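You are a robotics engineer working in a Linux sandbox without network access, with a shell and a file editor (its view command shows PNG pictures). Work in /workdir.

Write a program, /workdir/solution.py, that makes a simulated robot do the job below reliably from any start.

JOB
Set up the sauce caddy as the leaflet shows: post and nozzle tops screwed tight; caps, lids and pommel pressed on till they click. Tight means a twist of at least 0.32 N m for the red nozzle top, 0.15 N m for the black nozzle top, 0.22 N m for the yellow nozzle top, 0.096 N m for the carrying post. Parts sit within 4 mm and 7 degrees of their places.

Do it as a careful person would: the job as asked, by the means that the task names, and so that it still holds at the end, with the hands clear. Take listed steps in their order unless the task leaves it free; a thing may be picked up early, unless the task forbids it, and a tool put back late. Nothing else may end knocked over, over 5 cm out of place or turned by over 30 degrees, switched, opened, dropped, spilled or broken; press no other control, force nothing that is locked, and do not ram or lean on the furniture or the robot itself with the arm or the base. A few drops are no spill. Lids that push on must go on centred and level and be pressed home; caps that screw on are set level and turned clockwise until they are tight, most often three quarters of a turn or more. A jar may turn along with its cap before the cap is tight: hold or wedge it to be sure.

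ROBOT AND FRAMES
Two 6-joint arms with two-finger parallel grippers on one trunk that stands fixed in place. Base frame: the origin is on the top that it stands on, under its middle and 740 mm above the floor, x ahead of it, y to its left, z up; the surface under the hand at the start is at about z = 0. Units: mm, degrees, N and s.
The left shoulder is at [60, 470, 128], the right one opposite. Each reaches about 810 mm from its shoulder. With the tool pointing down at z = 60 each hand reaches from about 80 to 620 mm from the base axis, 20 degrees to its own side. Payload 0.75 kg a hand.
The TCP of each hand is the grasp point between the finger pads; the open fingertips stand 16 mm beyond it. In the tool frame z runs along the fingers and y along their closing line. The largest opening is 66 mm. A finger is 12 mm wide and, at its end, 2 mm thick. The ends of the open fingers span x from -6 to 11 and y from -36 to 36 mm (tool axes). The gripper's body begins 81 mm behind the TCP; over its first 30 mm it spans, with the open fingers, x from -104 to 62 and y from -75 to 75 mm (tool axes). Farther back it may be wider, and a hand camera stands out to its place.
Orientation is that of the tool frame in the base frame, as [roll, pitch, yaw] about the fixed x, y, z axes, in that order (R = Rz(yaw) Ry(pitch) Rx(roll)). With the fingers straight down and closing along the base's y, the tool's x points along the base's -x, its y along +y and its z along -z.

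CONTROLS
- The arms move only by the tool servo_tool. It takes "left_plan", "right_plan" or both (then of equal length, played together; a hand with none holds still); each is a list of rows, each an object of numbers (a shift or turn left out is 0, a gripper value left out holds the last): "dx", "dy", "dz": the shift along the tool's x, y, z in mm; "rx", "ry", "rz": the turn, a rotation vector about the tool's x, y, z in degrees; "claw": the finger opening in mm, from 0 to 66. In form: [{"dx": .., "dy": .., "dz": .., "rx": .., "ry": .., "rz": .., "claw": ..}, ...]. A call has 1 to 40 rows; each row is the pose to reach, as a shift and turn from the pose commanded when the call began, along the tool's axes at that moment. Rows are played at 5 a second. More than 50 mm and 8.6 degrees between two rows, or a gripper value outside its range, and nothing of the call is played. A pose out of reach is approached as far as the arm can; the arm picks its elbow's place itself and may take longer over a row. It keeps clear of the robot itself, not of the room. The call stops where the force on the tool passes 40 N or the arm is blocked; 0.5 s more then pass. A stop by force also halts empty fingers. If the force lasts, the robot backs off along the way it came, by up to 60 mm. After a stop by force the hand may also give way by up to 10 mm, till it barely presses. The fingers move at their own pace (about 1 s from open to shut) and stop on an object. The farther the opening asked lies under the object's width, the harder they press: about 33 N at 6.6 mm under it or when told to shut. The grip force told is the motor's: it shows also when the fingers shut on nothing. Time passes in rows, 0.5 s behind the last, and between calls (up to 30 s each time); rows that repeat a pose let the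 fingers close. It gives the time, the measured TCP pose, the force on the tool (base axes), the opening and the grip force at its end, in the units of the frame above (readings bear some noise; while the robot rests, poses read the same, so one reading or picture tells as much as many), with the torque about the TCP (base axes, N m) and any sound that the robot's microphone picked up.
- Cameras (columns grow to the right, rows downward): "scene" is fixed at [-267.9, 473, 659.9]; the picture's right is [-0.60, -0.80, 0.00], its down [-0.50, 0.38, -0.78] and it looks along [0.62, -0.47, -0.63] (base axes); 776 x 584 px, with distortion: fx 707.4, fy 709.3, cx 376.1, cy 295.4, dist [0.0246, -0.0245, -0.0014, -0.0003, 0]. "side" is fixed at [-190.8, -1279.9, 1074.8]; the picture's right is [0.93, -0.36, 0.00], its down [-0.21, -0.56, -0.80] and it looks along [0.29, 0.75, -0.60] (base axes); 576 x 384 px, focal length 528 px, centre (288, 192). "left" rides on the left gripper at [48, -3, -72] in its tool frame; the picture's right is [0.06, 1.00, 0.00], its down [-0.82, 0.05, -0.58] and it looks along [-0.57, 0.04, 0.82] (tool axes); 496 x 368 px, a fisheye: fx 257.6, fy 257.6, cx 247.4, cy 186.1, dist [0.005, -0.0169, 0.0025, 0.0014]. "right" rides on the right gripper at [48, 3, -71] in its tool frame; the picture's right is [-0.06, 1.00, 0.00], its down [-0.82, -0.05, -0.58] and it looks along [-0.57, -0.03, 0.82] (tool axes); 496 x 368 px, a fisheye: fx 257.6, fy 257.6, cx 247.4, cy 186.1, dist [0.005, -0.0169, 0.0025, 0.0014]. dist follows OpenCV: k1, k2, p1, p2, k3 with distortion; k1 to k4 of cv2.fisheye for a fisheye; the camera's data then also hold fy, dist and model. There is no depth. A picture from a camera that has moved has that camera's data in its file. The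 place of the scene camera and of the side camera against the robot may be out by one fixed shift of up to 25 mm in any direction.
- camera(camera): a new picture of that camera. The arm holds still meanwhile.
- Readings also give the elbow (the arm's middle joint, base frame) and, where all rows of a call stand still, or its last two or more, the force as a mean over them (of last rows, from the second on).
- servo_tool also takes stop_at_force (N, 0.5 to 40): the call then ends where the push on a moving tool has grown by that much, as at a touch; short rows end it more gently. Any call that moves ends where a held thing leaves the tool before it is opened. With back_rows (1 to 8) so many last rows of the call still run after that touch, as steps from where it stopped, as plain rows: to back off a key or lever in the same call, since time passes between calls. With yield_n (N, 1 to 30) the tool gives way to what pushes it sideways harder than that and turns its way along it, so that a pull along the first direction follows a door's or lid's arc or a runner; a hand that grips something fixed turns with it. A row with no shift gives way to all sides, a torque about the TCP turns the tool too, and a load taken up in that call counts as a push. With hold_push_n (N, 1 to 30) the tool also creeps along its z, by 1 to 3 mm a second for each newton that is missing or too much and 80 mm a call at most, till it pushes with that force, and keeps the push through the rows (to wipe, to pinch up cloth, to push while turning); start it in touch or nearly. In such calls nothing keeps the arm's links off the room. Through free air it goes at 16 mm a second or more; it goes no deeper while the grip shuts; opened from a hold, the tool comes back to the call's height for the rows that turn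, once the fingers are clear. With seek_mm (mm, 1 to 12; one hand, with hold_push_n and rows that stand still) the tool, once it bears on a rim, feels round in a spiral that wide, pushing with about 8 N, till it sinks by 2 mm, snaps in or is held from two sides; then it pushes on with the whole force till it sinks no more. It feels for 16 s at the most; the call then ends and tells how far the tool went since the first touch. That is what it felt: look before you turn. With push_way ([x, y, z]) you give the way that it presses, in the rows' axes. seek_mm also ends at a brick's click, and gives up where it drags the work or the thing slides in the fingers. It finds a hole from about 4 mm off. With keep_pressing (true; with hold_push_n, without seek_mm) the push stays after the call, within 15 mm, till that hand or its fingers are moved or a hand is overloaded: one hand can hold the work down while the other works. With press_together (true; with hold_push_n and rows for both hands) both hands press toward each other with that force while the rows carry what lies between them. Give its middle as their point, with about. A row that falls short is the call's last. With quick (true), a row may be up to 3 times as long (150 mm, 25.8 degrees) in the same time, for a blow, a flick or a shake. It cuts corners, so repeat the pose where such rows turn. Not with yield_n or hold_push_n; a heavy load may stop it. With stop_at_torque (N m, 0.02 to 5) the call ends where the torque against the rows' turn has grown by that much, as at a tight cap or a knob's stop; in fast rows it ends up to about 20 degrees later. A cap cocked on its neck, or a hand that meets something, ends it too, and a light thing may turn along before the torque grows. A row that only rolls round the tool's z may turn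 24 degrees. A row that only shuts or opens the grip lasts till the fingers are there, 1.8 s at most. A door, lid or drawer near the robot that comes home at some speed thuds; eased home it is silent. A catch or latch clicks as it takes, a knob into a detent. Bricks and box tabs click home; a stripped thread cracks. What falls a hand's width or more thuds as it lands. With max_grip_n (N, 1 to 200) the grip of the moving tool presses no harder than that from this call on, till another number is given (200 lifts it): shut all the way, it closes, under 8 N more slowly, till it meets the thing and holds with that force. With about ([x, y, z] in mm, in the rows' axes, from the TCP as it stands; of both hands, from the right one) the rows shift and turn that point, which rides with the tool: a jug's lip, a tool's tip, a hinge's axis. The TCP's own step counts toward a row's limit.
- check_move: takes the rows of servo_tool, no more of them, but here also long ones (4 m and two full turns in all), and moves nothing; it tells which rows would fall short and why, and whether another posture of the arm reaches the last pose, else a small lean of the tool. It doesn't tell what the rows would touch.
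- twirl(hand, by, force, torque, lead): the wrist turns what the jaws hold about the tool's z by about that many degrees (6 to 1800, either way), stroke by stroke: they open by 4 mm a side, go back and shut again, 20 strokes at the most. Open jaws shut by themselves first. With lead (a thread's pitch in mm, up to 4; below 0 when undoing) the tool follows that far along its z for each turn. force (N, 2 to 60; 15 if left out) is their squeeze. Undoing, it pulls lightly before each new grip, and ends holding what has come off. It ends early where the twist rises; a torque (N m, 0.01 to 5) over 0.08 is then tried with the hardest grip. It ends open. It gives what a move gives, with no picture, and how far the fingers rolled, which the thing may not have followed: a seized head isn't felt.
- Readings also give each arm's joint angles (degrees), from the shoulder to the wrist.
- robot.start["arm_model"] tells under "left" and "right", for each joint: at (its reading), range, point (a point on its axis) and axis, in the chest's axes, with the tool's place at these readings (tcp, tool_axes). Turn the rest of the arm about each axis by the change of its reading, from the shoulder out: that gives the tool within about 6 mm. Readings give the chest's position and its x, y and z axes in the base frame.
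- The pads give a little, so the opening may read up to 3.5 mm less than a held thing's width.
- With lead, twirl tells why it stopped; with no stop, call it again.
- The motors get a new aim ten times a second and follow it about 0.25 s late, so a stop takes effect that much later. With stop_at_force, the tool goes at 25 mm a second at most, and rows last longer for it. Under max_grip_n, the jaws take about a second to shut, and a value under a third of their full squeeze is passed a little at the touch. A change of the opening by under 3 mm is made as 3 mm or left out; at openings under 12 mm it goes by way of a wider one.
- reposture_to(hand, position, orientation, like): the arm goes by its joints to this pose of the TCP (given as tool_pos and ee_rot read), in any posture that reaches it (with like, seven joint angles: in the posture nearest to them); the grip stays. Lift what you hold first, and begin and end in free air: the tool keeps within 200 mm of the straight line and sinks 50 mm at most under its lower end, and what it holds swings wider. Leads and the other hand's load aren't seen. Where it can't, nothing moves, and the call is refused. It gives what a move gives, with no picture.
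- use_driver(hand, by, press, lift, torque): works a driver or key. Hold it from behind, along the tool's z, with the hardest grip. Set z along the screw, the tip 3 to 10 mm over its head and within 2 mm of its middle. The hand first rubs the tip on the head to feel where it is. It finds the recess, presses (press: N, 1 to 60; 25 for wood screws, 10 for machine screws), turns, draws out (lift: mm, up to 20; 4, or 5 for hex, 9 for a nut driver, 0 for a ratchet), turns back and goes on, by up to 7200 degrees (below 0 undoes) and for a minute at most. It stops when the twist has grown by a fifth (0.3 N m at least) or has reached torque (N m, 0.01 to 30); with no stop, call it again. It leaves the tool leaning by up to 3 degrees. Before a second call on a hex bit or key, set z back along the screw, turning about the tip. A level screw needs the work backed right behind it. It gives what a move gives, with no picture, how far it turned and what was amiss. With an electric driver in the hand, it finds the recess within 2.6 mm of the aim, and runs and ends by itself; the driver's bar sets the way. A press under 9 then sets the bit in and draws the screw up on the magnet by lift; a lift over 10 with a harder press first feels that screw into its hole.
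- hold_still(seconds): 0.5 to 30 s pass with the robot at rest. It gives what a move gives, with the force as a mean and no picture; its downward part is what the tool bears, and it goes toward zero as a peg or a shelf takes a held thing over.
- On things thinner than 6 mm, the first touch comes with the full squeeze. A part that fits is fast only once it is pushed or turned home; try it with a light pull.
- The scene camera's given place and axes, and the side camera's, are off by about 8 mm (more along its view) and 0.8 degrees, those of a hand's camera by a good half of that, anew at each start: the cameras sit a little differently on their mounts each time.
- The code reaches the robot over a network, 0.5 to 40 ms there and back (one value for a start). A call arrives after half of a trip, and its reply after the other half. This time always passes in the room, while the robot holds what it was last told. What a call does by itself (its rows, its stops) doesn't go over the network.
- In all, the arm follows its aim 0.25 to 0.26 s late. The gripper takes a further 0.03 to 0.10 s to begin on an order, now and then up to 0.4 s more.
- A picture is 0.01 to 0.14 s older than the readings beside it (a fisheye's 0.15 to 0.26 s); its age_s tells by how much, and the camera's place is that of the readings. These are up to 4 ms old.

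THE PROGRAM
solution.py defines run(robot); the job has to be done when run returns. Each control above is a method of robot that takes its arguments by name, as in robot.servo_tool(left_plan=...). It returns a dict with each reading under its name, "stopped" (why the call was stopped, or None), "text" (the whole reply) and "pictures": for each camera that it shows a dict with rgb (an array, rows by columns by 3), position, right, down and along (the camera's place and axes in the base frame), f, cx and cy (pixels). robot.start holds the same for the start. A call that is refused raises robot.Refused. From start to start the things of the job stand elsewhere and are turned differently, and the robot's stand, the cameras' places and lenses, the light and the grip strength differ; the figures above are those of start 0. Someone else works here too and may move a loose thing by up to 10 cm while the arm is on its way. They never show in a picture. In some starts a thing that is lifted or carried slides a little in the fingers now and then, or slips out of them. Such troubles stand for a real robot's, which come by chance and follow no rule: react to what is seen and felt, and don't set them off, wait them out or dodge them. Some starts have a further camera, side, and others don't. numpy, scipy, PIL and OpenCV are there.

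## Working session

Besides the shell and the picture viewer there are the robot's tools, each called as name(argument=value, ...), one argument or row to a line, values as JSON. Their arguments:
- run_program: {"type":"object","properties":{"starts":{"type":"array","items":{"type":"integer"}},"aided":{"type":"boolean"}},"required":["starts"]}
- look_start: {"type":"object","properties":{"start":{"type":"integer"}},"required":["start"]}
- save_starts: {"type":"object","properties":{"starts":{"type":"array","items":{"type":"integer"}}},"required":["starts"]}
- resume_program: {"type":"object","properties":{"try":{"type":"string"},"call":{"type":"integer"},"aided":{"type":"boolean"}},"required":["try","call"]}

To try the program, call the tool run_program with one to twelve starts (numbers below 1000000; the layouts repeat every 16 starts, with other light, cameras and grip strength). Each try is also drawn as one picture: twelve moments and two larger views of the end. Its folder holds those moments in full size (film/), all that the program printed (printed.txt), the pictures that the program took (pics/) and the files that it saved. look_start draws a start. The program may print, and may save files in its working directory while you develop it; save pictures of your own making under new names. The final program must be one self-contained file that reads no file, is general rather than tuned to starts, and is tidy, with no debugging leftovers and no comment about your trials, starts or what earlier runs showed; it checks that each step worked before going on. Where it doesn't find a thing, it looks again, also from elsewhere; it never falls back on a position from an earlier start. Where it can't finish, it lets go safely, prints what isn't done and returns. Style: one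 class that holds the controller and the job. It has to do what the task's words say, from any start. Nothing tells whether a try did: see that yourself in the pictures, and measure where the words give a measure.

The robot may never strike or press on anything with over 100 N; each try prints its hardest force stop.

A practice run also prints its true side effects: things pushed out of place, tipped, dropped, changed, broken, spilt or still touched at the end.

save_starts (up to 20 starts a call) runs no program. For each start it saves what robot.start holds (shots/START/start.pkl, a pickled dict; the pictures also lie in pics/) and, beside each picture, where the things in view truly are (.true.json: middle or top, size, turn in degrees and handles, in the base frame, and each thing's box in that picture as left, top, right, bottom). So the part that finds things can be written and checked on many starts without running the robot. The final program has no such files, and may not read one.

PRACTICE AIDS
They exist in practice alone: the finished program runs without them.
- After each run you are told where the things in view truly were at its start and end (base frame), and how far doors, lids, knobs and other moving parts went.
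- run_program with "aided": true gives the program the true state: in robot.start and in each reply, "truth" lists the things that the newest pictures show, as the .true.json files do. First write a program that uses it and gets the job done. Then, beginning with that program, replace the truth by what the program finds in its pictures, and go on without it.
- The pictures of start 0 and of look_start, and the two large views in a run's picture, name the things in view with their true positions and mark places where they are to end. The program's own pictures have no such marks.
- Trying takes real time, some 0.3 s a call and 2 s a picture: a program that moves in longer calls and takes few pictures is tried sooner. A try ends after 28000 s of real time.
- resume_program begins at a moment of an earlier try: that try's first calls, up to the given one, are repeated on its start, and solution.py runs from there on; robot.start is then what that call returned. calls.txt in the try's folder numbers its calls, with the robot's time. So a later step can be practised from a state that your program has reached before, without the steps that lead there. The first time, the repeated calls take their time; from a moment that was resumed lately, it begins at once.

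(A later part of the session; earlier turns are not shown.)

```bash
cd /workdir && sed -n 520,1060p solution.py
```

```text
    how light its middle is beside its brim."""
    eye, centre = view.camera[:3, 3], carry(frame, HEIGHT['cap'] / 2 * EZ[None])[0]
    outward = frame[:3, 2] * np.sign(frame[:3, 2] @ (eye - centre))
    end = centre + HEIGHT['cap'] / 2 * outward
    light = view.rgb.max(-1) + np.float32(2)
    rings = (level_grid(1, 1)[:, None] + radius * CIRCLE for radius in (1.8, 5.2))
    inner, brim = (sample(light, project(view, end + ring @ frame[:3, :3].T), True) for ring in rings)
    hidden = sample(usable, project(view, end + 5.2 * CIRCLE @ frame[:3, :3].T)).min() == 0
    squareness = 0 if hidden else outward @ unit(eye - end)
    return outward, squareness, min(inner.mean(1) / (np.percentile(brim, 35, axis=1) + 0.1))


def near_side(view, frames, angles):
    """Directions round the post's axis, at these angles from the side that faces the camera."""
    return about(EZ, angles) @ unit((inverse(frames[0]) @ view.camera)[:3, 3] * [1, 1, 0])


def foot_contrast(view, frames):
    """For poses of the post, by how much the picture's brightness changes across the edge of its foot."""
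    edge, light = RADIUS['post'] * near_side(view, frames, np.arange(-50, 51, 10.0)), channel(view, DARKNESS)
    beyond, on = (sample(light, project(view, carry(frames, k * edge)), True).mean(1) for k in (1.12, 0.88))
    return abs(beyond - on)


def top_match(view, frames):
    """For poses of the post, how well the picture's edges run along the rims and sides of its top."""
    light = cv2.GaussianBlur(np.log(channel(view, np.ones(3) / 3) + 15), (0, 0), 1.0)
    slope = (cv2.Sobel(light, -1, 1, 0) + 1j * cv2.Sobel(light, -1, 0, 1)) / 8
    grain = np.complex64(slope ** 2 / (abs(slope) ** 2 + 0.015 ** 2))
    arc = near_side(view, frames, np.arange(-108, 109, 9.0))
    rims = np.vstack([9 * arc + 158 * EZ, 4.2 * CIRCLE[::3] + 171 * EZ])
    sides = np.vstack([(9 if z < 158 else 4.7) * arc[[2, -3]] + z * EZ for z in (148, 154, 161, 164, 167)])
    frames = frames[:, None] @ pose(np.arange(-2, 2.1, 0.5)[:, None] * EZ)
    pixels, ahead = (project(view, carry(frames, np.vstack([rims + k * np.cross(EZ, rims), sides + k * EZ])))
                     for k in (0, 0.02))
    seen = sample(grain.real.copy(), pixels, True) + 1j * sample(grain.imag.copy(), pixels, True)
    return (seen * (unit(ahead - pixels) @ [1j, 1]) ** 2).real.mean(-1).max(-1)


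def likely_poses(part, views, usables, spots, axes, count=4):
    """The resting poses, over spots, at which most of the part lies on its colour."""
    hull = skin(part.kind, 30, 11)
    hull = hull[np.hypot(hull[:, 0], hull[:, 1]) > 0.6 * RADIUS[part.kind]]
    hull = (hull - hull.mean(0)) * 0.88 + hull.mean(0)
    votes = [np.float32(usable) * (np.float32(colour_mask(view, part.colour)) * 2 - 1)
             for view, usable in zip(views, usables)]
    scores, frames = [], []
    for axis in axes:
        trials = resting(part.kind, spots, axis)
        cores = carry(trials, hull.mean(0)[None])[:, 0]
        trials = trials[sum(sample(vote, project(view, cores))
                            for view, vote in zip(views, votes)) > 0]
        points = carry(trials, hull)
        scores.append(sum(sample(vote, project(view, points)).mean(-1)
                          for view, vote in zip(views, votes)))
        frames.append(trials)
    scores, frames, best = np.concatenate(scores), np.concatenate(frames), []
    centres = carry(frames, hull.mean(0)[None])[:, 0]
    while len(best) < count and len(scores) and scores.max() > 0:
        top = scores.argmax()
        best.append(frames[top])
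        scores[np.linalg.norm(centres - centres[top], axis=1) < 1.5 * RADIUS[part.kind] + 5] = 0
    return best


# ---------------------------------------------------------------- the robot and its job

# An arm's model: joint offsets, sag at shoulder and elbow, flaws of the links, origin of the caddy.
MODEL_GUESS = np.r_[np.zeros(6), 0.04, 0.04, np.zeros(42), 280, -30, 0]
MODEL_SPREAD = np.r_[0.8, 0.4, 0.4, 2.5, 2, 2.5, 0.1, 0.15, np.repeat(6 * [0.55, 0.11] + [0.7, 0.2], 3),
                     200, 200, 1.5]
POSE_NOISE = np.diag(np.repeat([0.35, 0.07], 3) ** 2)


def joint_errors(model, q):
    errors = model[..., :6] + np.zeros_like(q)
    fore = np.sin(np.radians(q[..., 1] + q[..., 2]))
    errors[..., 1] += model[..., 6] * (np.sin(np.radians(q[..., 1] + 11)) + fore) / 1.5
    errors[..., 2] += model[..., 7] * fore
    return errors


def modelled(hand, q, model):
    """Where the tool truly is at these joint readings."""
    return pose(-model[..., -3:]) @ flawed(hand, q + joint_errors(model, q), model[..., 8:-3])


SAUCES = {'yellow': -40, 'black': 40, 'red': 120}
RELISHES = {'green': 120, 'orange': 40, 'blue': -40}
SPOONS = {'first': ((150, 15), (-55, -118)), 'second': ((150, 65), (0, -118)),
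          'third': ((150, 115), (55, -118))}
POST_STAND = (150, -55)
# The rings, sockets and stud on the plate, and the holders on the tray: x, y, radius, top.
FIXTURES = np.array([(50, y, 28.7, 43) for y in SAUCES.values()]
                    + [(-50, y, 29.5, 29) for y in RELISHES.values()]
                    + [(*socket, 8.5, 45) for _, socket in SPOONS.values()] + [(0, 0, 3, 27)])
HOLDERS = [(*holder, 9, 31) for holder, _ in SPOONS.values()] + [(*POST_STAND, 3, 22)]
# The feet of the arms and of the camera pole, in the base frame.
FEET = [(60, 470, 112, 75), (60, -470, 112, 75), (0, 0, 52, 100)]
POLE = np.array([(0, 0, 60), (-200, 0, 690.0)])
LEAFLET_EDGE = 235
LYING = about(EZ, np.arange(0, 360, 30.0))[..., 0]


def first(pair):
    return pair[0]


def box_points(low, high, step=14.0):
    """Points on the faces of a box."""
    axes = [np.linspace(a, b, int(np.ceil((b - a) / step)) + 1) for a, b in zip(low, high)]
    points = np.array(np.meshgrid(*axes)).reshape(3, -1).T
    return points[((points == low) | (points == high)).any(1)]


PAD = np.array([0.5, 0, 10.5])
GRIP_WIDTH = {'post': 18, 'bottle': 48, 'nozzle': 40, 'cap': 14, 'pot': 49, 'lid': 57, 'spoon': 8,
              'pommel': 38}
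# The +y finger with the jaws shut, in sections: z, x from and to, y from and to.
FINGER = [(16.5, -2, 8, 0, 2), (11, -4, 9, 0.5, 4.5), (5, -6, 11, 1, 7), (-3, -9, 12, 2, 10.5),
          (-12, -12, 14, 3, 14.5), (-22, -16, 16, 4, 19), (-33, -20, 19, 5, 23),
          (-44, -24, 22, 6, 27), (-55, -28, 30, 7, 30), (-67, -30, 30, 7, 31), (-81, -30, 30, 7, 31)]
FINGER_POINTS = np.array([(x, y, z) for z, x0, x1, y0, y1 in FINGER[:-1]
                          for x in np.linspace(x0, x1, 3 + (z < -20)) for y in (y0, y1)])
HAND_BOXES = np.array([[(-28, -75, -110), (30, 75, -81)], [(38, -16, -92), (62, 16, -62)],
                       [(-104, -23, -135), (-58, 23, -85)], [(-58, -20, -140), (-28, 20, -110)],
                       [(-34, -38, -170), (36, 38, -110)]])
HAND_POINTS = np.vstack([box_points(*box, step) for box, step in zip(HAND_BOXES, (14, 14, 16, 20, 20))])
# The foot of the left arm as the robot keeps clear of it: x, y, radius, top.
ARM_FOOT = np.array([(60, 470, 114, 88), (60, 470, 82, 175), (-10, 470, 106, 120), (-80, 470, 106, 100)])
STIFFNESS = np.array([0.75, 5.0, 4.4, 0.18, 0.65, 0.18])  # N m a degree


def rod_distance(points, a, b):
    share = np.clip((points - a) @ (b - a) / ((b - a) @ (b - a)), 0, 1)
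    return np.linalg.norm(points - a - share[..., None] * (b - a), axis=-1)


def eased(count):
    share = np.arange(1, count + 1) / count
    return 0.55 * share + 0.45 * share ** 2 * (3 - 2 * share)


def joint_play(q):
    """By how much the joints sag under their aim, and by how much friction holds them back."""
    upper = np.radians(q[1])
    out = (59.55 * np.cos(upper) + 300 * np.sin(upper) + 300 * np.sin(upper + np.radians(q[2]))) / 100
    return (np.array([0, 0.05 - 0.23 * out, -0.45, 0, 0, 0]),
            np.array([0.12, 0.1 + 0.13 * out, 0.36, 0.14, 0.18, 0.12]))


class Trouble(Exception):
    """A step went wrong in a way that a new attempt may mend."""


GRIP_HEIGHT = {'post': 108, 'bottle': 76, 'nozzle': 8, 'cap': 10.5, 'pot': 34, 'lid': 7.5,
               'spoon': 54, 'pommel': 22.5}
LYING_GRIP = {'post': 85, 'bottle': 60, 'nozzle': 8, 'cap': 11, 'pot': 24, 'lid': 6, 'spoon': 50,
              'pommel': 22.5}
YAWS = np.arange(0, 360, 15.0)
SPOON_YAWS = np.arange(72, 109, 2.0)  # the fingers close across the flat of the bowl
LEANS = [(lean, lean) for lean in (0, 12, -12, 24, -24, 36, -36, 48, -48)]
TIPPING = [(43, -37), (-37, 43)]
# Where each camera looks to find the loose things: x, y and the way it faces.
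SURVEY = {'left': [(60, 400, 70), (130, 230, 0), (40, 130, -80), (-30, 320, -170), (-170, 260, -170)],
          'right': [(80, -280, 0), (40, -110, 80), (-30, -300, 170), (-190, -260, 170)]}
IN_HOLDER = [0.7, 0.7, 0.3, 0.3, 0.3, 0.1]  # how far a part may shift and turn there
NO_WAY = SimpleNamespace(cost=np.inf)


def cost(way):
    return way.cost


def opening_for(kind):
    return min(OPEN, GRIP_WIDTH[kind] + 22.0)


def approach_to(part):
    """From where, in the tool's frame, the open fingers close in on a part."""
    if part.kind == 'post' and part.frame[2, 2] > 0.7:
        return pose(34 * EX)
    return pose(-(50 if part.kind == 'bottle' else 38) * EZ)


def heading(vector):
    return np.degrees(np.arctan2(vector[1], vector[0]))


TIGHT = {'post': 0.096, 'red nozzle': 0.32, 'black nozzle': 0.15, 'yellow nozzle': 0.22}
# How high over the foot of its carrier each kind of part sits, once it is home.
SEAT = {'nozzle': 102, 'cap': 30, 'lid': 35, 'pommel': 158}
# For each kind of part: the heights over its place by which it is let down, the height at which it
# is surely past the rim of that place, and how far off the middle it may be.
ENTRY = {'post': ((16, 8, 3), 8, 2.5), 'bottle': ((33, 20), 23, 2.0), 'nozzle': ((17, 5.5), 8.5, 1.2),
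         'cap': ((19, 6), 9, 1.2), 'pot': ((19, 6), 9, 1.5), 'lid': ((14, 3), 6, 1.0),
         'spoon': ((40, 34.5, 29, 24.5, 20), 23, 1.5), 'pommel': ((18, 5), 8, 1.2)}
SPOON_LEANS = [(lean, lean) for lean in range(24, 73, 6)]


def canted(ring, way, angle):
    """The pose of a bottle that is tipped in its ring, over the edge of its foot."""
    foot = ring - min(2.5, angle / 2.5) * way + RADIUS['bottle'] * np.sin(np.radians(angle)) * EZ
    return pose(foot, about(np.cross(EZ, way), angle))


class Job:
    """Sees with the hand cameras, leads both arms, and puts the parts on one by one."""

    def __init__(self, robot):
        self.robot, self.now = robot, robot.start
        self.arms = {hand: SimpleNamespace(model=MODEL_GUESS, told_mount=None, mount=None, mount_fits=[],
                                           view=None, sights=[], aim=self.reading(hand), adrift=True,
                                           drift=np.zeros(6), way=np.zeros(6), held=None,
                                           parked=True) for hand in SIDE}
        self.parts = {}
        self.gains = {hand: np.ones(3) for hand in SIDE}
        self.plate, self.clicked = np.eye(4), False
        self.dice, self.whim = np.random.default_rng(0), 0.0
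        self.add_part('post', 'grey', place=(0, 0, 18), holder=POST_STAND)
        for colour, y in SAUCES.items():
            self.add_part(f'{colour} bottle', colour, place=(50, y, PLATE_TOP))
        for kind, carrier in (('nozzle', 'bottle'), ('cap', 'nozzle')):
            for colour in SAUCES:
                self.add_part(f'{colour} {kind}', colour, carrier=f'{colour} {carrier}')
        for colour, y in RELISHES.items():
            self.add_part(f'{colour} pot', colour, place=(-50, y, PLATE_TOP))
        for colour in RELISHES:
            self.add_part(f'{colour} lid', colour, carrier=f'{colour} pot')
        for name, (holder, socket) in SPOONS.items():
            self.add_part(f'{name} spoon', 'grey', place=(*socket, PLATE_TOP), holder=holder)
        self.add_part('pommel', 'brown', carrier='post')

    def add_part(self, name, colour, place=None, carrier=None, holder=None):
        """Notes a part, in the leaflet's order; it belongs on a place of the plate or on a carrier.

        Post and spoons come in holders that are part of the tray.
        """
        stand = holder and pose([*holder, TRAY_FLOOR])
        self.parts[name] = SimpleNamespace(name=name, kind=name.split()[-1], colour=colour, place=place,
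                                           carrier=carrier, stand=stand, frame=stand, in_hand=None,
                                           last_seen=None, seen_close=False, missed_at=[], sure=False,
                                           placed=False, clicked=False, done=False)

    def standing_about(self, *except_for):
        """The parts whose places are known and that no hand holds."""
        return [part for part in self.parts.values() if part.frame is not None
                and part.in_hand is None and not any(part is other for other in except_for)]

    def fixtures(self):
        on_plate = FIXTURES.copy()
        on_plate[:, :2] = carry(self.plate, FIXTURES[:, :3])[:, :2]
        return np.vstack([on_plate, HOLDERS])

    # ------------------------------------------------------------ readings and calibration

    def reading(self, hand):
        rotation = Rotation.from_euler('xyz', self.now[hand + '_ee_rot'], degrees=True)
        return pose(self.now[hand + '_tool_pos'], rotation.as_matrix())

    def joints(self, hand):
        return backward(hand, self.reading(hand))

    def gap(self, hand):
        return self.now[hand + '_finger_gap']

    def origin(self, hand):
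        """Where the caddy's frame lies in the base frame, as this arm reckons."""
        return self.arms[hand].model[-3:]

    def tool(self, hand):
        return modelled(hand, self.joints(hand), self.arms[hand].model)

    def joints_for(self, hand, frames):
        """The joint readings at which the tool truly is at these poses."""
        model, frames = self.arms[hand].model, pose(self.origin(hand)) @ frames
        q = backward(hand, frames)
        q = backward(hand, frames @ inverse(flawed(hand, q, model[8:-3])) @ forward(hand, q))
        return q - joint_errors(model, q)

    def calibrate(self, hand):
        """Fits the arm's model to all camera poses that were measured so far."""
        arm = self.arms[hand]
        q, cameras, weights = (np.array(column) for column in zip(*arm.sights))
        prior = np.diag(1 / MODEL_SPREAD ** 2)
        changes = 0.001 * np.eye(len(prior) + 1, len(prior), -1)[:, None]
        for step in range(4 if len(q) < 8 else 2):
            errors = twist_between(cameras, modelled(hand, q, arm.model + changes) @ arm.mount)
            error, slopes = errors[0], np.moveaxis(errors[1:] - errors[0], 0, -1) / 0.001
            size = np.einsum('ni,nij,nj->n', error, weights, error)
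            trust = 1 / (1 + size / 12) if step or len(q) >= 8 else np.ones(len(q))
            weighted = np.swapaxes(slopes, 1, 2) @ weights * trust[:, None, None]
            pull = (weighted @ error[..., None]).sum(0)[:, 0] + prior @ (arm.model - MODEL_GUESS)
            arm.model = arm.model - np.linalg.solve((weighted @ slopes).sum(0) + prior, pull)

    def snap(self, hand):
        """A picture of a hand's camera, in the tool's frame."""
        arm = self.arms[hand]
        shot = self.robot.camera(camera=hand)['pictures'][hand]
        view = SimpleNamespace(rgb=shot['rgb'], hand=hand, gap=self.gap(hand), masks={},
                               focus=np.array([shot['f'], shot['fy']]),
                               centre=np.array([shot['cx'], shot['cy']]),
                               lens=np.append(np.flip(shot['dist']), 1))
        if arm.told_mount is None:
            axes = Rotation.from_matrix(np.array([shot['right'], shot['down'], shot['along']]).T)
            arm.told_mount = inverse(self.reading(hand)) @ pose(shot['position'], axes.as_matrix())
        if len(arm.mount_fits) < 5:
            arm.mount_fits.append(twist_between(arm.told_mount, fit_mount(view, arm.told_mount)))
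            arm.mount = nudged(arm.told_mount, np.median(arm.mount_fits, axis=0))
        view.q, view.camera = self.joints(hand), arm.mount
        rows, columns = np.indices(view.rgb.shape[:2])
        rim = np.hypot(columns - view.centre[0], rows - view.centre[1]) > 262
        rim[:2] = rim[-2:] = rim[:, :2] = rim[:, -2:] = True
        view.free = np.uint8(~rim & (silhouette(view, finger_bodies(view.gap), 2) == 0))
        arm.view = view
        return view

    def place_view(self, view):
        arm = self.arms[view.hand]
        view.tool = modelled(view.hand, view.q, arm.model)
        view.camera = view.tool @ arm.mount

    def follow_plate(self, view, usable):
        """Notes how far the caddy, with all that stands on it, has slid on the tray."""
        plate = search_plate(view, usable, self.plate)
        if plate is None:
            return
        plate, _, _ = fit_camera(view, usable, plate, [0.5, 0.5, 0.6, 0.1, 0.1, 0.1, 1, 1, 0.35], (7, 5, 4, 3))
        for part in self.standing_about():
            if part.placed:
                part.frame = plate @ inverse(self.plate) @ part.frame
        self.plate = plate

    def look(self, hand):
        """Takes a picture and improves the calibration with the tray and plate in it."""
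        arm, view = self.arms[hand], self.snap(hand)
        self.place_view(view)
        things = [b for part in self.standing_about() for b in bodies(part)] + self.held_bodies(view)
        usable = view.free & (1 - silhouette(view, things, 3))
        if not arm.sights:
            view.camera = pose(search_tray(view)) @ view.camera
            spread, reaches, needed = [30, 30, 8, 3, 3, 3], (25, 25, 20, 20, 15, 15, 10, 10), 140
        elif len(arm.sights) < 4:
            spread, reaches, needed = [5, 5, 3, 1, 1, 1], (16, 16, 12, 10), 60
        else:
            spread, reaches, needed = [2, 2, 2, 0.5, 0.5, 0.5], (), 30
        if self.parts['post'].placed:
            self.follow_plate(view, usable)
        _, weight, view.agree = fit_camera(view, usable, self.plate, spread + [1e-3] * 3,
                                           reaches + (7, 5, 4, 3, 3))
        if view.agree >= needed:
            softened = np.linalg.solve(np.eye(6) + weight @ POSE_NOISE, weight)
            arm.sights.append((view.q, view.camera, softened))
            self.calibrate(hand)
        self.place_view(view)
        bare = silhouette(view, [TRAY]) & usable & (1 - silhouette(view, [carry(self.plate, PLATE)], 4))
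        if np.count_nonzero(bare) > 3000 and view.agree >= needed:
            tray = np.median(view.rgb[bare > 0], axis=0)
            gain = TRAY_COLOUR / tray
            if tray.max() > 245:
                gain = self.gains[hand] / self.gains[hand][2] * gain[2]
            self.gains[hand] = gain
        view.gain = self.gains[hand]
        return view

    # ------------------------------------------------------------ finding things

    def held_bodies(self, view):
        part = self.arms[view.hand].held
        return [] if part is None else bodies(part, view.tool @ part.in_hand)

    def usable(self, view, part):
        """The pixels where no other known thing hides the part or could be taken for it."""
        if part.in_hand is not None:
            alike = [b for other in self.standing_about() if other.colour == part.colour for b in bodies(other)]
            return view.free & (1 - silhouette(view, alike, 1))
        eye, hiding = view.camera[:3, 3], self.held_bodies(view)
        distance = np.inf if part.frame is None else np.linalg.norm(middle(part) - eye)
        for other in self.standing_about(part):
            alike = other.colour == part.colour or part.colour in ('black', 'brown')
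            if alike or np.linalg.norm(middle(other) - eye) < distance and other.kind != 'spoon':
                hiding += bodies(other)
        if part.colour == 'black':
            origin = self.origin(view.hand)
            hiding += [lathe((r, 0), (r, top)) + [x, y, 0] - origin for x, y, r, top in FEET]
            elbow = arm_points(view.hand, view.q)[0]
            for a, b, r in ((*POLE, 24), (shoulder(view.hand), elbow, 50),
                            (shoulder(view.hand) - 90 * EZ, shoulder(view.hand), 62),
                            (shoulder(view.hand) - [190, 0, 90], shoulder(view.hand) - 90 * EZ, 62)):
                joints = np.linspace(a, b, 4) - origin
                hiding += [np.vstack([r * BALL + c, r * BALL + d]) for c, d in zip(joints, joints[1:])]
            hiding += [lathe((6, 20), (6, top)) + [x, y, 0] for x, y, r, top in self.fixtures() if r < 10]
        return view.free & (1 - silhouette(view, hiding, 1))

    def search(self, part, views, spots, toppled=False):
        """The best resting pose for a part in these views, and how well it agrees with them."""
        usables, found = [self.usable(view, part) for view in views], [(0.0, None)]
        spots = spots[(spots[:, 0] < TRAY[-1, 0]) | (abs(spots[:, 1]) > LEAFLET_EDGE)]
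        families = [[EZ, *LYING[:6]]] if part.kind == 'cap' else [[EZ], LYING][:1 + toppled]
        for k, axes in enumerate(families):
            for frame in likely_poses(part, views, usables, spots, axes):
                score, frame = self.search_near(part, views, usables, frame, [frame[:3, 2]], 9.0)
                doubted = any(np.linalg.norm(middle(part, frame) - spot) < 15 for spot in part.missed_at)
                among_shadows = part.colour == 'black' and floor_at(middle(part, frame)) == PLATE_TOP
                found.append((score - 0.08 * k - 0.2 * doubted - 0.15 * among_shadows, frame))
        return max(found, key=first)

    def search_near(self, part, views, usables, frame, axes, radius):
        """The same within a radius around a pose."""
        if part.colour == 'black':
            views = [shaded(view, bodies(part, frame), usable) for view, usable in zip(views, usables)]
        spots = middle(part, frame) + level_grid(radius, 1.5)
        rough = [best_trial(part, resting(part.kind, spots, axis), views, usables) for axis in axes]
        found = []
        for _, frame in sorted(rough, key=first)[-3:]:
            spread = [20, 20, 0.35, 0.01, 0.01, 30 if abs(frame[2, 2]) < 0.7 else 0.01]
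            frame, share = fit_part(part, frame, views, usables, spread)
            found.append(((agreement(part, frame, views, usables) + share) / 2, frame))
        return max(found, key=first)

    # ------------------------------------------------------------ clearance

    def hand_points(self, gap):
        finger = FINGER_POINTS + gap / 2 * EY
        return np.vstack([finger, finger * [1, -1, 1], HAND_POINTS])

    def solids(self, hand, ignore):
        """The things that stand about, as cylinders: the middles of both ends, and the radius."""
        origin = self.origin(hand)
        posts = np.vstack([FEET, ARM_FOOT * [1, SIDE[hand], 1, 1]]) - [*origin[:2], 0, 0]
        rows = [(x, y, 0, x, y, top, r) for x, y, r, top in np.vstack([posts, self.fixtures()])]
        for part in self.standing_about(*ignore):
            axis, foot = part.frame[:3, 2], part.frame[:3, 3]
            rows += [(*foot + piece[0][1] * axis, *foot + piece[-1][1] * axis, max(piece)[0])
                     for piece in PROFILES[part.kind]]
        return np.split(np.float32(rows), [3, 6], axis=1)

    def clearance(self, hand, q, gap, load=None, ignore=()):
        """Least distance between the arm, at each row of joint readings, and all else.

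        load is a part and its pose in the tool frame; it counts as a piece of the arm.
        """
        arm = self.arms[hand]
        origin = self.origin(hand)
        elbow, wrist, _ = arm_points(hand, q + joint_errors(arm.model, q))
        local = self.hand_points(gap)
        if load is not None:
            local = np.vstack([local, carry(load[1], skin(load[0].kind, 14, 4))])
            ignore = (*ignore, load[0])
        points = carry(modelled(hand, q, arm.model), local)
        fore = wrist[:, None] + (elbow - wrist)[:, None] * np.linspace(0, 1, 9)[:, None] - origin
        points = np.concatenate([points, fore], 1)
        radii = np.float32(np.append(np.zeros(len(local)), [42, 42, 36, 33, 33, 36, 40, 45, 50]))
        x, y, z = np.ascontiguousarray(np.moveaxis(points, -1, 0), np.float32)
        shelf = np.maximum(np.maximum(148 - x, y + 90), abs(z - 425) - 12)
        leaflet = np.maximum(np.maximum(178 + 0.445 * z - 0.89 * x, abs(y) - LEAFLET_EDGE), z - 285)
        outside = np.maximum(np.maximum(TRAY[0, 0] - x, x - TRAY[-1, 0]),
                             np.maximum(TRAY[0, 1] - y, y - TRAY[-1, 1]))
        rim = 1.8 + np.hypot(np.maximum(abs(outside + 2.5) - 2.5, 0), np.maximum(z - 11, 0))
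        floor = z - floor_at(points) + np.append(10 * (local[:, 2] > -20), np.zeros(9))
        least = (np.min([shelf, leaflet, rim, floor, 390 - x], axis=0) - radii).min(1)

        a, b, radius = self.solids(hand, ignore)
        low, high = (np.stack([f(c, axis=1) for c in (x, y, z)], -1)[:, None] for f in (np.min, np.max))
        row, k = np.nonzero(((high > np.minimum(a, b) - radius - 45)
                             & (low < np.maximum(a, b) + radius + 45)).all(-1))
        apart = [c[row] - a[k, i, None] for i, c in enumerate((x, y, z))]
        along = sum(c * unit(b - a)[k, i, None] for i, c in enumerate(apart))
        side = np.sqrt(abs(sum(c * c for c in apart) - along ** 2)) - radius[k]
        end = np.maximum(-along, along - np.linalg.norm(b - a, axis=1)[k, None])
        away = np.where(np.minimum(side, end) > 0, np.sqrt(side ** 2 + end ** 2), np.maximum(side, end))
        np.minimum.at(least, row, (away - radii).min(1))

        other = OTHER[hand]
        elbow, wrist, axes = arm_points(other, self.joints_for(other, self.rest_pose(other)))
        few = np.r_[0:len(local):4, -9:0]
        for a, b, radius in ((*POLE, 27), (elbow, wrist, 45), (wrist, wrist + 200 * axes[:, 2], 45),
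                             (wrist + 85 * axes[:, 2], wrist + 90 * axes[:, 2], 110)):
            away = rod_distance(points[:, few] + origin, a, b) - radius - radii[few]
            least = np.minimum(least, away.min(1))
        return least

    def load(self, hand):
        part = self.arms[hand].held
        return None if part is None else (part, part.in_hand)

    def stretch(self, hand, a, b, step=8.0):
        """Joint readings from a to b, so dense that nothing on the hand skips more than step."""
        size = abs(b - a) @ np.radians([500, 500, 400, 150, 250, 110]) * 0.7
        return np.linspace(a, b, int(size / step) + 2)

    def route(self, hand, start, goal, gap, margin, patience, random_nodes=0):
        """Corners of a clear path through joint space, or None."""
        load = self.load(hand)
        ends = self.clearance(hand, np.array([start, goal]), gap, load)
        ends_at = forward(hand, np.array([start, goal]))

        def clear(a, b):
            q = self.stretch(hand, a, b)
            apart = np.linalg.norm(forward(hand, q)[:, None, :3, 3] - ends_at[:, :3, 3], axis=-1)
            wanted = np.minimum(margin, (ends - 1.5 + 0.15 * apart).min(1))
            return all((self.clearance(hand, q[k], gap, load) >= wanted[k]).all()
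                       for k in (slice(None, None, 6), slice(None)))

        def drawn_back(q):
            frame = forward(hand, q)
            inward = unit((shoulder(hand) - frame[:3, 3]) * [1, 1, 0])
            shifts = [up * EZ + back * inward for up in (25, 55, 90, 140, 200)
                      for back in (0, 25, 60, 110, 170)]
            shifts += [-far * frame[:3, 2] for far in (40, 90)]
            shifts += [far * frame[:3, 0] * [1, 1, 0] for far in (-70, -30, 30, 70)]
            trials = np.vstack([backward(hand, pose(np.array(shifts)) @ frame),
                                self.dice.normal(q, [6, 8, 8, 12, 12, 25], (random_nodes, 6))])
            trials = trials[joint_room(trials) > 0]
            return trials[self.clearance(hand, trials, gap, load) > margin] if len(trials) else trials

        if clear(start, goal):
            return [goal]
        home = self.joints_for(hand, self.rest_pose(hand))
        nodes = np.vstack([start, goal, drawn_back(start), drawn_back(goal), home,
                           np.append(home[:5], start[5]), np.append(home[:5], goal[5])])
        costs = (abs(nodes[:, None] - nodes) * [1.5, 1.5, 1, 1, 1, 1]).max(-1) + 12
        checked = {(0, 1): False}
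        costs[0, 1] = np.inf
        for _ in range(patience):
            total, before = dijkstra(np.where(np.isinf(costs), 0, costs), indices=0,
                                     return_predecessors=True)
            if np.isinf(total[1]):
                break
            chain = [1]
            while chain[0] != 0:
                chain.insert(0, before[chain[0]])
            for edge in zip(chain, chain[1:]):
                if edge not in checked:
                    checked[edge] = clear(*nodes[list(edge)])
                if not checked[edge]:
                    costs[edge] = np.inf
                    costs[[node for node in edge if node > 1]] += 4
                    break
            else:
                return list(nodes[chain[1:]])
```

```bash
cd /workdir && sed -n 1060,1560p solution.py
```

```text
                return list(nodes[chain[1:]])
        return None

    def within_reach(self, hand, tools):
        """The poses, leaned a little about the pads where else the elbow would be nearly straight."""
        pads, axes = (tools @ pose(PAD))[..., :3, 3], tools[..., :3, :3]
        back = (200 + PAD[2]) * axes[..., 2]
        arm = pads - back + self.origin(hand) - shoulder(hand)
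        lever = np.cross(back, unit(arm))
        excess = np.maximum(np.linalg.norm(arm, axis=-1) - 595, 0)
        lean = np.minimum(np.degrees(excess / (np.linalg.norm(lever, axis=-1) + 1)), 6)
        return pose(pads, about(unit(lever), lean) @ axes) @ pose(-PAD)

    def rest_pose(self, hand):
        return pose(np.array([235, 300 * SIDE[hand], 290]) - self.origin(hand), DOWN)

    # ------------------------------------------------------------ moving

    def call(self, tool, **arguments):
        try:
            self.now = getattr(self.robot, tool)(**arguments)
        except self.robot.Refused as refusal:
            raise Trouble(f'a move was refused: {refusal}') from None
        self.clicked |= any(word in str(self.now.get('heard')) for word in ('click', 'snap'))
        return self.now

    def anchor(self, hand):
        """Makes the robot's commanded pose known again, in free air."""
        self.arms[hand].aim, self.arms[hand].adrift = self.reading(hand), False
        with contextlib.suppress(Trouble):
            self.call('reposture_to', hand=hand,
                      position=[float(v) for v in self.now[hand + '_tool_pos']],
                      orientation=[float(v) for v in self.now[hand + '_ee_rot']])

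    def send(self, hand, aims, claw=None, **options):
        """Plays commanded poses; tells whether all of them were played."""
        arm, poses = self.arms[hand], [self.arms[hand].aim]
        for aim in aims:
            twist = twist_between(poses[-1], aim)
            count = int(max(np.linalg.norm(twist[:3]) / 48, np.linalg.norm(twist[3:]) / 8.0)) + 1
            poses += list(nudged(poses[-1], np.arange(1, count + 1)[:, None] / count * twist))
        poses = np.array(poses[1:])
        while len(poses):
            rows = twist_between(np.eye(4), inverse(arm.aim) @ poses[:40])
            jumps = np.linalg.norm(np.diff(rows[:, 3:], axis=0), axis=1)
            rows = rows[:1 + np.append(jumps > 8.55, True).argmax()]
            plan = [dict(zip(('dx', 'dy', 'dz', 'rx', 'ry', 'rz'), map(float, row))) for row in rows]
            if claw is not None:
                plan[0]['claw'] = float(np.clip(claw, 0, OPEN))
            reply = self.call('servo_tool', **{hand + '_plan': plan}, **options)
            arm.aim, poses = poses[len(rows) - 1], poses[len(rows):]
            short = reply['stopped'] or 'out of reach' in reply['text']
            if short:
                arm.aim, arm.adrift = self.reading(hand), True
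            self.check_gap(hand)
            if short:
                return False
        return True

    def check_gap(self, hand):
        arm, part = self.arms[hand], self.arms[hand].held
        if part is not None and self.gap(hand) < GRIP_WIDTH[part.kind] / 2:
            arm.held, part.frame, part.in_hand = None, self.tool(hand) @ part.in_hand, None
            raise Trouble(f'the {part.name} has slipped out')

    def follow(self, hand, path, rest=0, free=True, strain=0.0, **options):
        """Leads the joints through these readings, with an aim ahead to beat their friction.

        In free air it learns from where they end how far off their aim is just now.
        """
        arm, aims = self.arms[hand], []
        start = held = self.joints(hand)
        way, run = arm.way * [0, 0.8, 0.8, 0, 0, 0], np.zeros(6)
        for q in path:
            step = np.where(abs(q - held) > 0.02, q - held, 0)
            run = np.where(step * run < 0, 0, run) + step
            way, held = np.where(run, np.sign(run), way), held + step
            sag, friction = joint_play(q)
            way = np.where(abs(strain) > 0.3 * friction, np.sign(strain), way)
            aims.append(forward(hand, q + sag + arm.drift + way * friction + strain))
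        played, arm.way = self.send(hand, aims + aims[-1:] * rest, **options), np.sign(way)
        if played and free and not self.bears(hand):
            lead, moved = backward(hand, arm.aim) - self.joints(hand) - sag, self.joints(hand) - start
            arm.drift = np.where((moved * way > 0.05) | (abs(run) > 0.8),
                                 lead - np.sign(way) * friction,
                                 np.clip(arm.drift, lead - friction, lead + friction))
        return played

    def travel(self, hand, goal, claw=None, rest=1):
        """Takes the tool to a pose by a path that is clear of everything."""
        arm, other = self.arms[hand], self.arms[OTHER[hand]]
        if not other.parked:
            self.park(OTHER[hand])
        arm.parked = False
        if arm.adrift:
            self.anchor(hand)
        arm.drift = 0.6 * arm.drift
        here, there = self.joints(hand), self.joints_for(hand, goal)
        gap = max(self.gap(hand), claw or 0)
        routes = (self.route(hand, here, there, gap, *care)
                  for care in ((14, 40), (8, 80), (3, 200), (2, 400, 60)))
        corners = joint_room(there) > -1 and next(filter(None, routes), None)
        if not corners:
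            raise Trouble('no clear way for the arm')
        path = []
        for a, b in zip([here] + corners, corners):
            whole = forward(hand, np.linspace(a, b, 9))
            steps = 8 * twist_between(whole[:-1], whole[1:])
            count = max(np.linalg.norm(steps[:, :3], axis=1).max() / 34,
                        np.linalg.norm(steps[:, 3:], axis=1).max() / 6.2, abs(b - a).max() / 9)
            path += list(a + (b - a) * eased(int(count) + 1)[:, None])
        if not self.follow(hand, path, claw=claw, rest=rest):
            raise Trouble('the arm was stopped on its way')

    def park(self, hand):
        self.travel(hand, self.rest_pose(hand), rest=0)
        self.arms[hand].parked = True

    def slide(self, hand, goal, step=12.0, **options):
        """Takes the tool toward a pose in a straight line, as far as the arm reaches."""
        here = self.tool(hand)
        twist = twist_between(here, goal)
        count = int(max(np.linalg.norm(twist[:3]) / step, np.linalg.norm(twist[3:]) / 5)) + 1
        path = self.joints_for(hand, self.within_reach(hand, nudged(here, eased(count)[:, None] * twist)))
        path = path[:np.append(joint_room(path) > -4, False).argmin()]
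        return len(path) > 0 and self.follow(hand, path, **options)

    def miss(self, hand, goal, point=10 * EZ):
        """How far a point that rides with the tool is from where the goal would have it."""
        return carry(self.tool(hand), point[None])[0] - carry(goal, point[None])[0]

    def bears(self, hand):
        """Whether the tool is pushed upward by more than the joints' friction explains."""
        return self.now[hand + '_force'][2] > 10.5

    def settle(self, hand, goal, point=10 * EZ, within=(0.5, 0.5, 0.8), tries=8):
        """Corrects the tool till that point is where the goal has it, or over what is in the way."""
        for _ in range(tries):
            miss = self.miss(hand, goal, point)
            if self.bears(hand) and miss[2] < 6:
                goal = raised(goal, max(miss[2], 0) + 1.5)
            elif (abs(miss) < within).all():
                break
            self.slide(hand, goal)

    def claw(self, hand, opening, rows=2, **options):
        self.send(hand, [self.arms[hand].aim] * rows, claw=opening, **options)
        return self.gap(hand)

    def roll(self, hand, by, step=20.0, rest=0, **options):
        """Turns the last joint alone, clockwise as seen along the tool; tells if it got there."""
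        arm = self.arms[hand]
        count = int(np.ceil(abs(by) / step))
        rows = [{'rz': float(by * min(k + 1, count) / count)} for k in range(count + rest)]
        stopped = self.call('servo_tool', **{hand + '_plan': rows}, **options)['stopped']
        arm.aim = self.reading(hand) if stopped else arm.aim @ pose(rotation=about(EZ, by))
        return not stopped

    def rolled(self, hand):
        """The last joint's angle, clockwise as seen along the tool."""
        return -SIDE[hand] * self.joints(hand)[5]

    def bear(self, hand, goal, force, point=PAD, **options):
        """Strains the joints so that the tool, if it is held at the goal, exerts this force."""
        q, model, spot = self.joints_for(hand, goal), self.arms[hand].model, pose(point)
        here = modelled(hand, q, model) @ spot
        levers = twist_between(here, modelled(hand, q + 0.01 * np.eye(6), model) @ spot) / 0.01
        strain = np.degrees(levers[:, :3] @ force) / 1000 / STIFFNESS
        return self.follow(hand, [q], free=False, strain=strain, **options)

    def twist(self, hand):
        """The torque with which the wrist turns clockwise."""
        return -float(self.reading(hand)[:3, 2] @ self.now[hand + '_moment'])

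    # ------------------------------------------------------------ looking round

    def rate(self, hand, tools, gap, load=None, ignore=()):
        """A cost for each tool pose: high near limits and things, infinite where it won't do."""
        q = self.joints_for(hand, tools)
        room = joint_room(q)
        costs = np.full(len(q), np.inf)
        if (room > 0).any():
            space = self.clearance(hand, q[room > 0], gap, load, ignore)
            costs[room > 0] = np.where(space > 2, 40 * np.maximum(0, 1 - space / 12) ** 2, np.inf)
        stretched = (np.maximum(0, 55 - q[:, 2]) / 10) ** 2
        return costs + 12 * np.maximum(0, 1 - room / 12) + stretched

    def effort(self, hand, tools):
        moves = abs(self.joints_for(hand, tools) - self.joints(hand)).max(-1)
        return moves / 40 + self.arms[hand].parked

    def hidden(self, target, eyes):
        """For each eye, whether some other part stands between it and the target."""
        rays, hidden = np.linspace(target, eyes, 24), np.zeros(len(eyes), bool)
        for part in self.standing_about():
            ends = carry(part.frame, HEIGHT[part.kind] * np.array([0 * EZ, EZ]))
            if rod_distance(target, *ends) > RADIUS[part.kind] + 3:
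                hidden |= rod_distance(rays, *ends).min(0) < RADIUS[part.kind] + 3
        return hidden

    def viewpoint(self, target, distance, hands=tuple(SIDE), yaw=None, slant=8, extra=0.0):
        """A hand and a pose from which its camera looks at the target, so far from the vertical."""
        yaws, leans = (a.ravel() for a in np.meshgrid(YAWS, (0, -12, 12, 24, 36)))
        axes, off = facing(yaws, leans), np.clip(slant - leans, 12, 45)
        best = NO_WAY
        for hand in hands:
            seen_at = self.arms[hand].mount[:3, 3] + distance * about(EY, -off)[..., 2]
            tools = pose(target - (axes @ seen_at[..., None])[..., 0], axes)
            costs = self.rate(hand, tools, OPEN, self.load(hand))
            costs += abs(leans + off - slant) / 6 + abs(leans) / 30 + self.effort(hand, tools) / 3
            costs += slant / 3 * self.hidden(target, (tools @ self.arms[hand].mount)[:, :3, 3])
            costs += extra + self.whim * self.dice.random(len(costs))
            if yaw is not None:
                costs += abs((yaws - yaw + 180) % 360 - 180) / 8
            best = min(best, SimpleNamespace(cost=costs.min(), hand=hand, tool=tools[costs.argmin()]),
                       key=cost)
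        return best

    def look_from(self, way):
        if np.isinf(way.cost):
            raise Trouble('there is no place to look from')
        self.travel(way.hand, way.tool, claw=OPEN)
        return self.look(way.hand)

    def overview(self, hand):
        """Pictures of all the table on a hand's side."""
        stray = 10 * self.whim * self.dice.uniform(-1, 1, (len(SURVEY[hand]), 3)) * [1, 1, 0]
        return [self.look_from(self.viewpoint([x, y, 0] + shift, 385 - 6 * self.whim, [hand], yaw))
                for (x, y, yaw), shift in zip(SURVEY[hand], stray)]

    def table_spots(self, hand):
        spots = np.mgrid[-380:290:4.0, -560:620:4.0, 0:1].reshape(3, -1).T
        return spots[(spots[:, 1] * SIDE[hand] > -60)
                     & (spots[:, 0] + self.origin(hand)[0] > -110)]

    def survey(self):
        """Calibrates both arms on the tray and finds the loose parts."""
        views = {}
        for hand in SIDE:
            self.anchor(hand)
            self.slide(hand, pose([min(0, 225 - self.reading(hand)[0, 3]), 0, 0]) @ self.tool(hand), 35)
        for hand, side in SIDE.items():
            start = np.array([230, 200 * side, 330]) - self.origin(hand)
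            self.travel(hand, pose(start, DOWN), claw=OPEN)
            views[hand] = [self.look(hand)] + self.overview(hand)
            self.park(hand)
            for view in views[hand]:
                self.place_view(view)
        for part in self.parts.values():
            if part.frame is None:
                hand = 'left' if part.colour in SAUCES else 'right'
                score, frame = self.search(part, views[hand], self.table_spots(hand))
                part.frame = frame if score > 0.4 else None

    def find(self, part):
        """Looks for a part round where it was last seen, and then all over the table."""
        if part.stand is not None:
            view = self.look_from(self.viewpoint(middle(part, part.stand), 200, slant=50))
            if self.best_fit(part, view, [part.stand], IN_HOLDER)[0] > 0.25:
                part.frame = part.stand
                return
        if part.frame is not None:
            part.last_seen = middle(part) * [1, 1, 0]
        part.frame, part.sure, part.seen_close = None, False, False
        if part.last_seen is not None:
            centre, views, yaw = part.last_seen, [], None
            for distance, enough in ((330, 0.7), (270, 0.5)):
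                views.append(self.look_from(self.viewpoint(centre, distance, yaw=yaw, slant=20)))
                score, frame = self.search(part, views, centre + level_grid(170, 4.0), True)
                if score > enough:
                    part.frame = frame
                    return
                yaw = heading(views[0].tool[:3, 0])
        for hand in sorted(SIDE, key=lambda h: (h == 'left') != (part.colour in SAUCES)):
            score, frame = self.search(part, self.overview(hand), self.table_spots(hand), True)
            if score > 0.45:
                part.frame = frame
                return
        raise Trouble(f'the {part.name} is nowhere to be seen')

    def best_fit(self, part, view, frames, spread, axes=np.eye(3), pivot=None, doubt=lambda frame: 0):
        """Fits the part's outline from each of these poses; gives the best score and its pose."""
        usable, found = self.usable(view, part), []
        if part.colour == 'black':
            view = shaded(view, bodies(part, frames[0]), usable)
        for k, frame in enumerate(frames):
            frame, score = fit_part(part, frame, [view], [usable], spread, axes, (8, 6, 4, 3, 3), pivot)
            if part.colour != 'grey':
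                score = (score + agreement(part, frame, [view], [usable])) / 2
            found.append((score - 0.03 * (k > 0) - doubt(frame), frame))
        return max(found, key=first)

    def refit(self, part, view, radius=12.0):
        """Corrects where a loose part is from a near view; tells whether it points as it did.

        In the nearest views, those with a small radius, the hand's shadow may half hide it.
        """
        axis = part.frame[:3, 2]
        if part.colour == 'grey':
            score, frame = self.best_fit(part, view, [part.frame], IN_HOLDER)
        else:
            axes = [axis] if abs(axis[2]) > 0.7 else about(EZ, np.arange(-30, 31, 15)) @ axis
            if part.kind == 'cap' and radius > 8:
                axes = [EZ, *about(EZ, YAWS[:12])[..., 0]]
            score, frame = self.search_near(part, [view], [self.usable(view, part)], part.frame,
                                            axes, radius)
            if score < 0.45:
                if not part.seen_close:
                    part.missed_at.append(middle(part))
                elif radius < 8 and score > 0.2:
                    return True
                raise Trouble(f'the {part.name} is not where it was')
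            part.seen_close = True
        if part.kind == 'cap':
            outward, squareness, light = near_end(frame, view, self.usable(view, part))
            clear = score > 0.55 and squareness > 0.55 and not 0.68 < light < 0.82
            part.sure = clear or part.sure and abs(axis @ frame[:3, 2]) > 0.75
            if frame[:3, 2] @ (outward * (light - 0.75) if clear else axis) < 0:
                frame = frame @ pose(HEIGHT['cap'] * EZ, DOWN)
        part.frame = pose(frame[:3, 3], swing(axis, frame[:3, 2]) @ part.frame[:3, :3])
        return axis @ frame[:3, 2] > 0.9

    def inspect(self, cap):
        """Looks at the ends of a tip cap, to learn which of them is open."""
        for tried in range(3):
            axis = cap.frame[:3, 2]
            if cap.sure:
                return
            if abs(axis[2]) > 0.7:
                yaws, slant = [None if tried == 0 else 120 * tried], 22
            else:
                yaws, slant = [heading(axis), heading(-axis)], 52
            ways = [min((self.viewpoint(middle(cap), distance, yaw=yaw, slant=slant, extra=distance / 12)
                         for distance in (135, 170, 215)), key=cost) for yaw in yaws]
            ways = sorted((way for way in ways if way.cost < 45), key=cost)
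            if ways:
                self.refit(cap, self.look_from(ways[tried % len(ways)]), 15)

    def fit_held_post(self, post, view):
        """A score and a pose for the held post; that it has slid or swung far needs good proof."""
        pads, grip = view.tool @ pose(PAD), pose(-PAD) @ post.in_hand
        held_at = inverse(grip)[:3, 3]

        def fitted(*frames):
            return self.best_fit(post, view, frames, [0.6, 0.3, 0.6, 0.3, 0.5, 0.1], pads[:3, :3], held_at)

        fits = [fitted(*(pads @ pose(down * EZ, about(EY, tilt)) @ grip
                         for down in (0, 4, 8) for tilt in (0, -2, 2, -5, 5)))]
        tilts = (0, -3, 3) if fits[0][0] > 0.3 else range(-30, 31, 3)
        fits += [fitted(pads @ pose(rotation=about(EY, tilt)) @ grip @ pose((held_at[2] - height) * EZ))
                 for height in range(104, 145, 4) for tilt in tilts]
        scores, frames = (np.array(column) for column in zip(*fits))
        score, frame = fits[(scores + top_match(view, frames) - 0.22 * (np.arange(len(fits)) > 0)).argmax()]
        swings = np.arange(-6, 6.1, 0.2)
        frames = pads @ pose(rotation=about(EY, swings)) @ inverse(pads) @ frame
        return score, frames[(foot_contrast(view, frames) - abs(swings)).argmax()]

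    def fit_held(self, part, view):
        """The same for a coloured part."""
        pads, grip = view.tool @ pose(PAD), pose(-PAD) @ part.in_hand

        def doubt(frame):
            """A cap is too small for its distance to show well, so a long slide needs good proof."""
            return 0.025 * (part.kind == 'cap') * np.linalg.norm(middle(part, frame) - middle(part, pads @ grip))

        def fitted(frames, turning):
            return self.best_fit(part, view, frames, [0.6, 0.3, 0.6, 0.6 * turning, turning, 0.1],
                                 pads[:3, :3], inverse(grip)[:3, 3], doubt)

        def rough(tilts):
            x, z, tilt = (a.ravel() for a in np.meshgrid(np.arange(-6, 6.1), np.arange(-4, 12), tilts))
            trials = pads @ pose(np.stack([x, 0 * x, z], -1), about(EY, tilt)) @ grip
            return best_trial(part, trials, [view], [self.usable(view, part)], 0.008 * abs(tilt))[1]

        guesses = [pads @ pose(shift) @ grip for shift in (0 * EZ, -4 * EX, 4 * EX, 4 * EZ - 2 * EX)]
        straight = fitted([*guesses, *raised(guesses[0], [-4, -8]), rough([0])], 0.04)
        tilted = fitted([rough([-12, -8, -4, 4, 8, 12])], 0.5)
        return tilted if tilted[0] > max(straight[0] + 0.12, 0.6) else straight

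    def check_hold(self, hand, view):
        """Measures how the held part lies in the fingers, and tells whether that worked.

        A spoon shows too faintly for it.
        """
        part = self.arms[hand].held
        if part.kind == 'spoon':
            return False
        fit, enough = (self.fit_held_post, 0.35) if part.kind == 'post' else (self.fit_held, 0.45)
        score, frame = fit(part, view)
        if score > enough:
            part.in_hand = inverse(view.tool) @ frame
        return score > enough

    # ------------------------------------------------------------ taking and setting down

    def plan(self, part, place, leans, judge=None):
        """The cheapest way to take a part and set it down on a place.

        leans are those of the tool, in pairs for taking and setting down. judge gives a cost
        to each way that the part's axis may then point.
        """
        best, axis = NO_WAY, part.frame[:3, 2]
        approach = approach_to(part)
        below = self.parts.get(part.carrier) if place[2] > PLATE_TOP else None
        keeps_its_turn = part.kind == 'spoon' and axis[2] > 0.7
        turns = SPOON_YAWS if keeps_its_turn else YAWS
        families = [turns] if abs(axis[2]) > 0.7 else [[heading(axis) + k] for k in (0, 180)]
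        styles = [(False, 0), (True, 0)]  # whether the grip is a snug one, and its tilt about the part
        if part.kind == 'cap' and len(families) > 1:
            styles += [(True, 14), (True, -14)]
            families += [[heading(axis) + k] for k in (90, 270) if leans is not TIPPING]
        height = GRIP_HEIGHT[part.kind] if axis[2] > 0.7 else LYING_GRIP[part.kind]
        floor = np.vstack(bodies(part))[:, 2].min()

        def room(hand, tools, width, gap, rise, ignore):
            costs = np.zeros(len(tools))
            for poses, opening in ((tools, gap), (tools @ approach, gap), (tools, width),
                                   (raised(tools, rise), width)):
                fine = np.isfinite(costs)
                costs[fine] = np.maximum(costs[fine], self.rate(hand, poses[fine], opening, ignore=ignore))
            return costs

        for (snug, tilt), (lean, lean_there), hand, yaws in itertools.product(styles, leans, SIDE, families):
            stray = self.dice.uniform(-6, 6) * (self.whim > 0 and snug)
            takes = pose(part.frame[:3, 3] + height * axis, about(axis, tilt) @ facing(yaws, lean + stray))
            takes = takes @ pose(-PAD - 2 * snug * EZ)
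            by_its_ends = abs(takes[0, :3, 1] @ axis) > 0.7
            width = (HEIGHT if by_its_ends else GRIP_WIDTH)[part.kind]
            gap = min(width + 9, OPEN) if snug else opening_for(part.kind)
            takes = raised(takes, max(0, floor + 1.5 - carry(takes[0], self.hand_points(gap))[:, 2].min()))
            grips, axes = inverse(part.frame) @ takes, facing(turns, lean_there + stray)
            turned = axes @ grips[0, :3, :3].T
            liked = np.full(len(turns), abs(lean - 3) / 5 + 8 * by_its_ends + 12 * snug + abs(tilt) / 3)
            liked += self.whim * self.dice.random() + (0 if judge is None else judge(turned[:, :, 2]))
            if liked.min() >= best.cost:
                continue
            lowest = (np.vstack(BODIES[part.kind]) @ turned[0, 2]).min()
            feet = place - lowest * EZ - HEIGHT[part.kind] / 2 * turned[:, :, 2] * [1, 1, 0]
            puts = pose(feet, turned) @ grips[0]
            take = room(hand, takes, width, gap, 28, [part]) + self.effort(hand, takes)
            if take.min() + liked.min() >= best.cost:
                continue
            take += self.whim * self.dice.random(len(take))
            put = room(hand, puts, width, opening_for(part.kind), 40, [part, below])
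            rolls = [self.joints_for(hand, tools)[:, 5] for tools in (takes, puts)]
            costs = (take[:, None] + put + liked
                     + abs(rolls[0][:, None] - rolls[1]) / 60)
            if keeps_its_turn:
                costs += abs(turns[:, None] - 90) / 3 + (turns - (turns[:, None] + 90) / 2) ** 2
            i, j = np.unravel_index(costs.argmin(), costs.shape)
            if costs[i, j] < best.cost:
                best = SimpleNamespace(cost=costs[i, j], hand=hand, grip=grips[i], gap=gap,
                                       goal=puts[j] @ inverse(grips[i]))
        return best

    def towers(self):
        """The places of the tall parts on the caddy."""
        return carry(self.plate, np.array([part.place for part in self.parts.values()
                                           if part.kind in ('post', 'bottle')]))

    def free_spots(self, part, middle_y, count=4):
        """Level places near that y of the base with room for the part and a hand."""
        origin = self.origin('left')
        spots = np.mgrid[100:420:15.0, -330:331:15.0, 0:1].reshape(3, -1).T - origin * [1, 1, 0]
        size = max(RADIUS[part.kind], 0 if part.frame[2, 2] > 0.7 else HEIGHT[part.kind] / 2)
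        floors = floor_at(spots[:, None] + (size + 14) * CIRCLE)
        spots[:, 2] = floors[:, 0]
        things = [(*fixture[:2], fixture[2] + fixture[3] / 2) for fixture in self.fixtures()]
        things += [(x - origin[0], y - origin[1], r + top / 2) for x, y, r, top in FEET]
        things += [(*middle(other)[:2], RADIUS[other.kind] + middle(other)[2])
                   for other in self.standing_about(part)]
        things = np.array(things + [(x, y, 100) for x, y, _ in self.towers()])
        room = (np.linalg.norm(spots[:, None, :2] - things[:, :2], axis=-1) - things[:, 2]).min(1) - size
        merit = np.minimum(room, 70) - 0.3 * np.hypot(*(spots + origin - [170, middle_y, 0])[:, :2].T)
        merit[(np.ptp(floors, axis=1) > 0) | (room < 12)] = -np.inf
        best = []
        while len(best) < count and merit.max() > -np.inf:
            best.append(spots[merit.argmax()])
            merit[np.linalg.norm(spots - best[-1], axis=1) < 50] = -np.inf
        return best

    def hand_over(self, part, place, leans):
        """The cheapest way to set an upright part down where it can better be taken from."""
        best, frame = NO_WAY, part.frame
        for spot in self.free_spots(part, 0):
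            way = self.plan(part, spot, LEANS)
            if way.cost < best.cost:
                part.frame = way.goal
                way.cost += self.plan(part, place, leans).cost
                part.frame = frame
                best = min(best, way, key=cost)
        return best

    def righting(self, part):
        """The next move that brings a part that lies, or stands on its head, nearer to upright."""
        side = np.sign(middle(part)[1] + self.origin('left')[1])
        spots = self.free_spots(part, 0, 3) + self.free_spots(part, 150 * side, 2)

        def upward(axes):
            return np.where(axes[:, 2] > 0.9, 0, np.inf)
```

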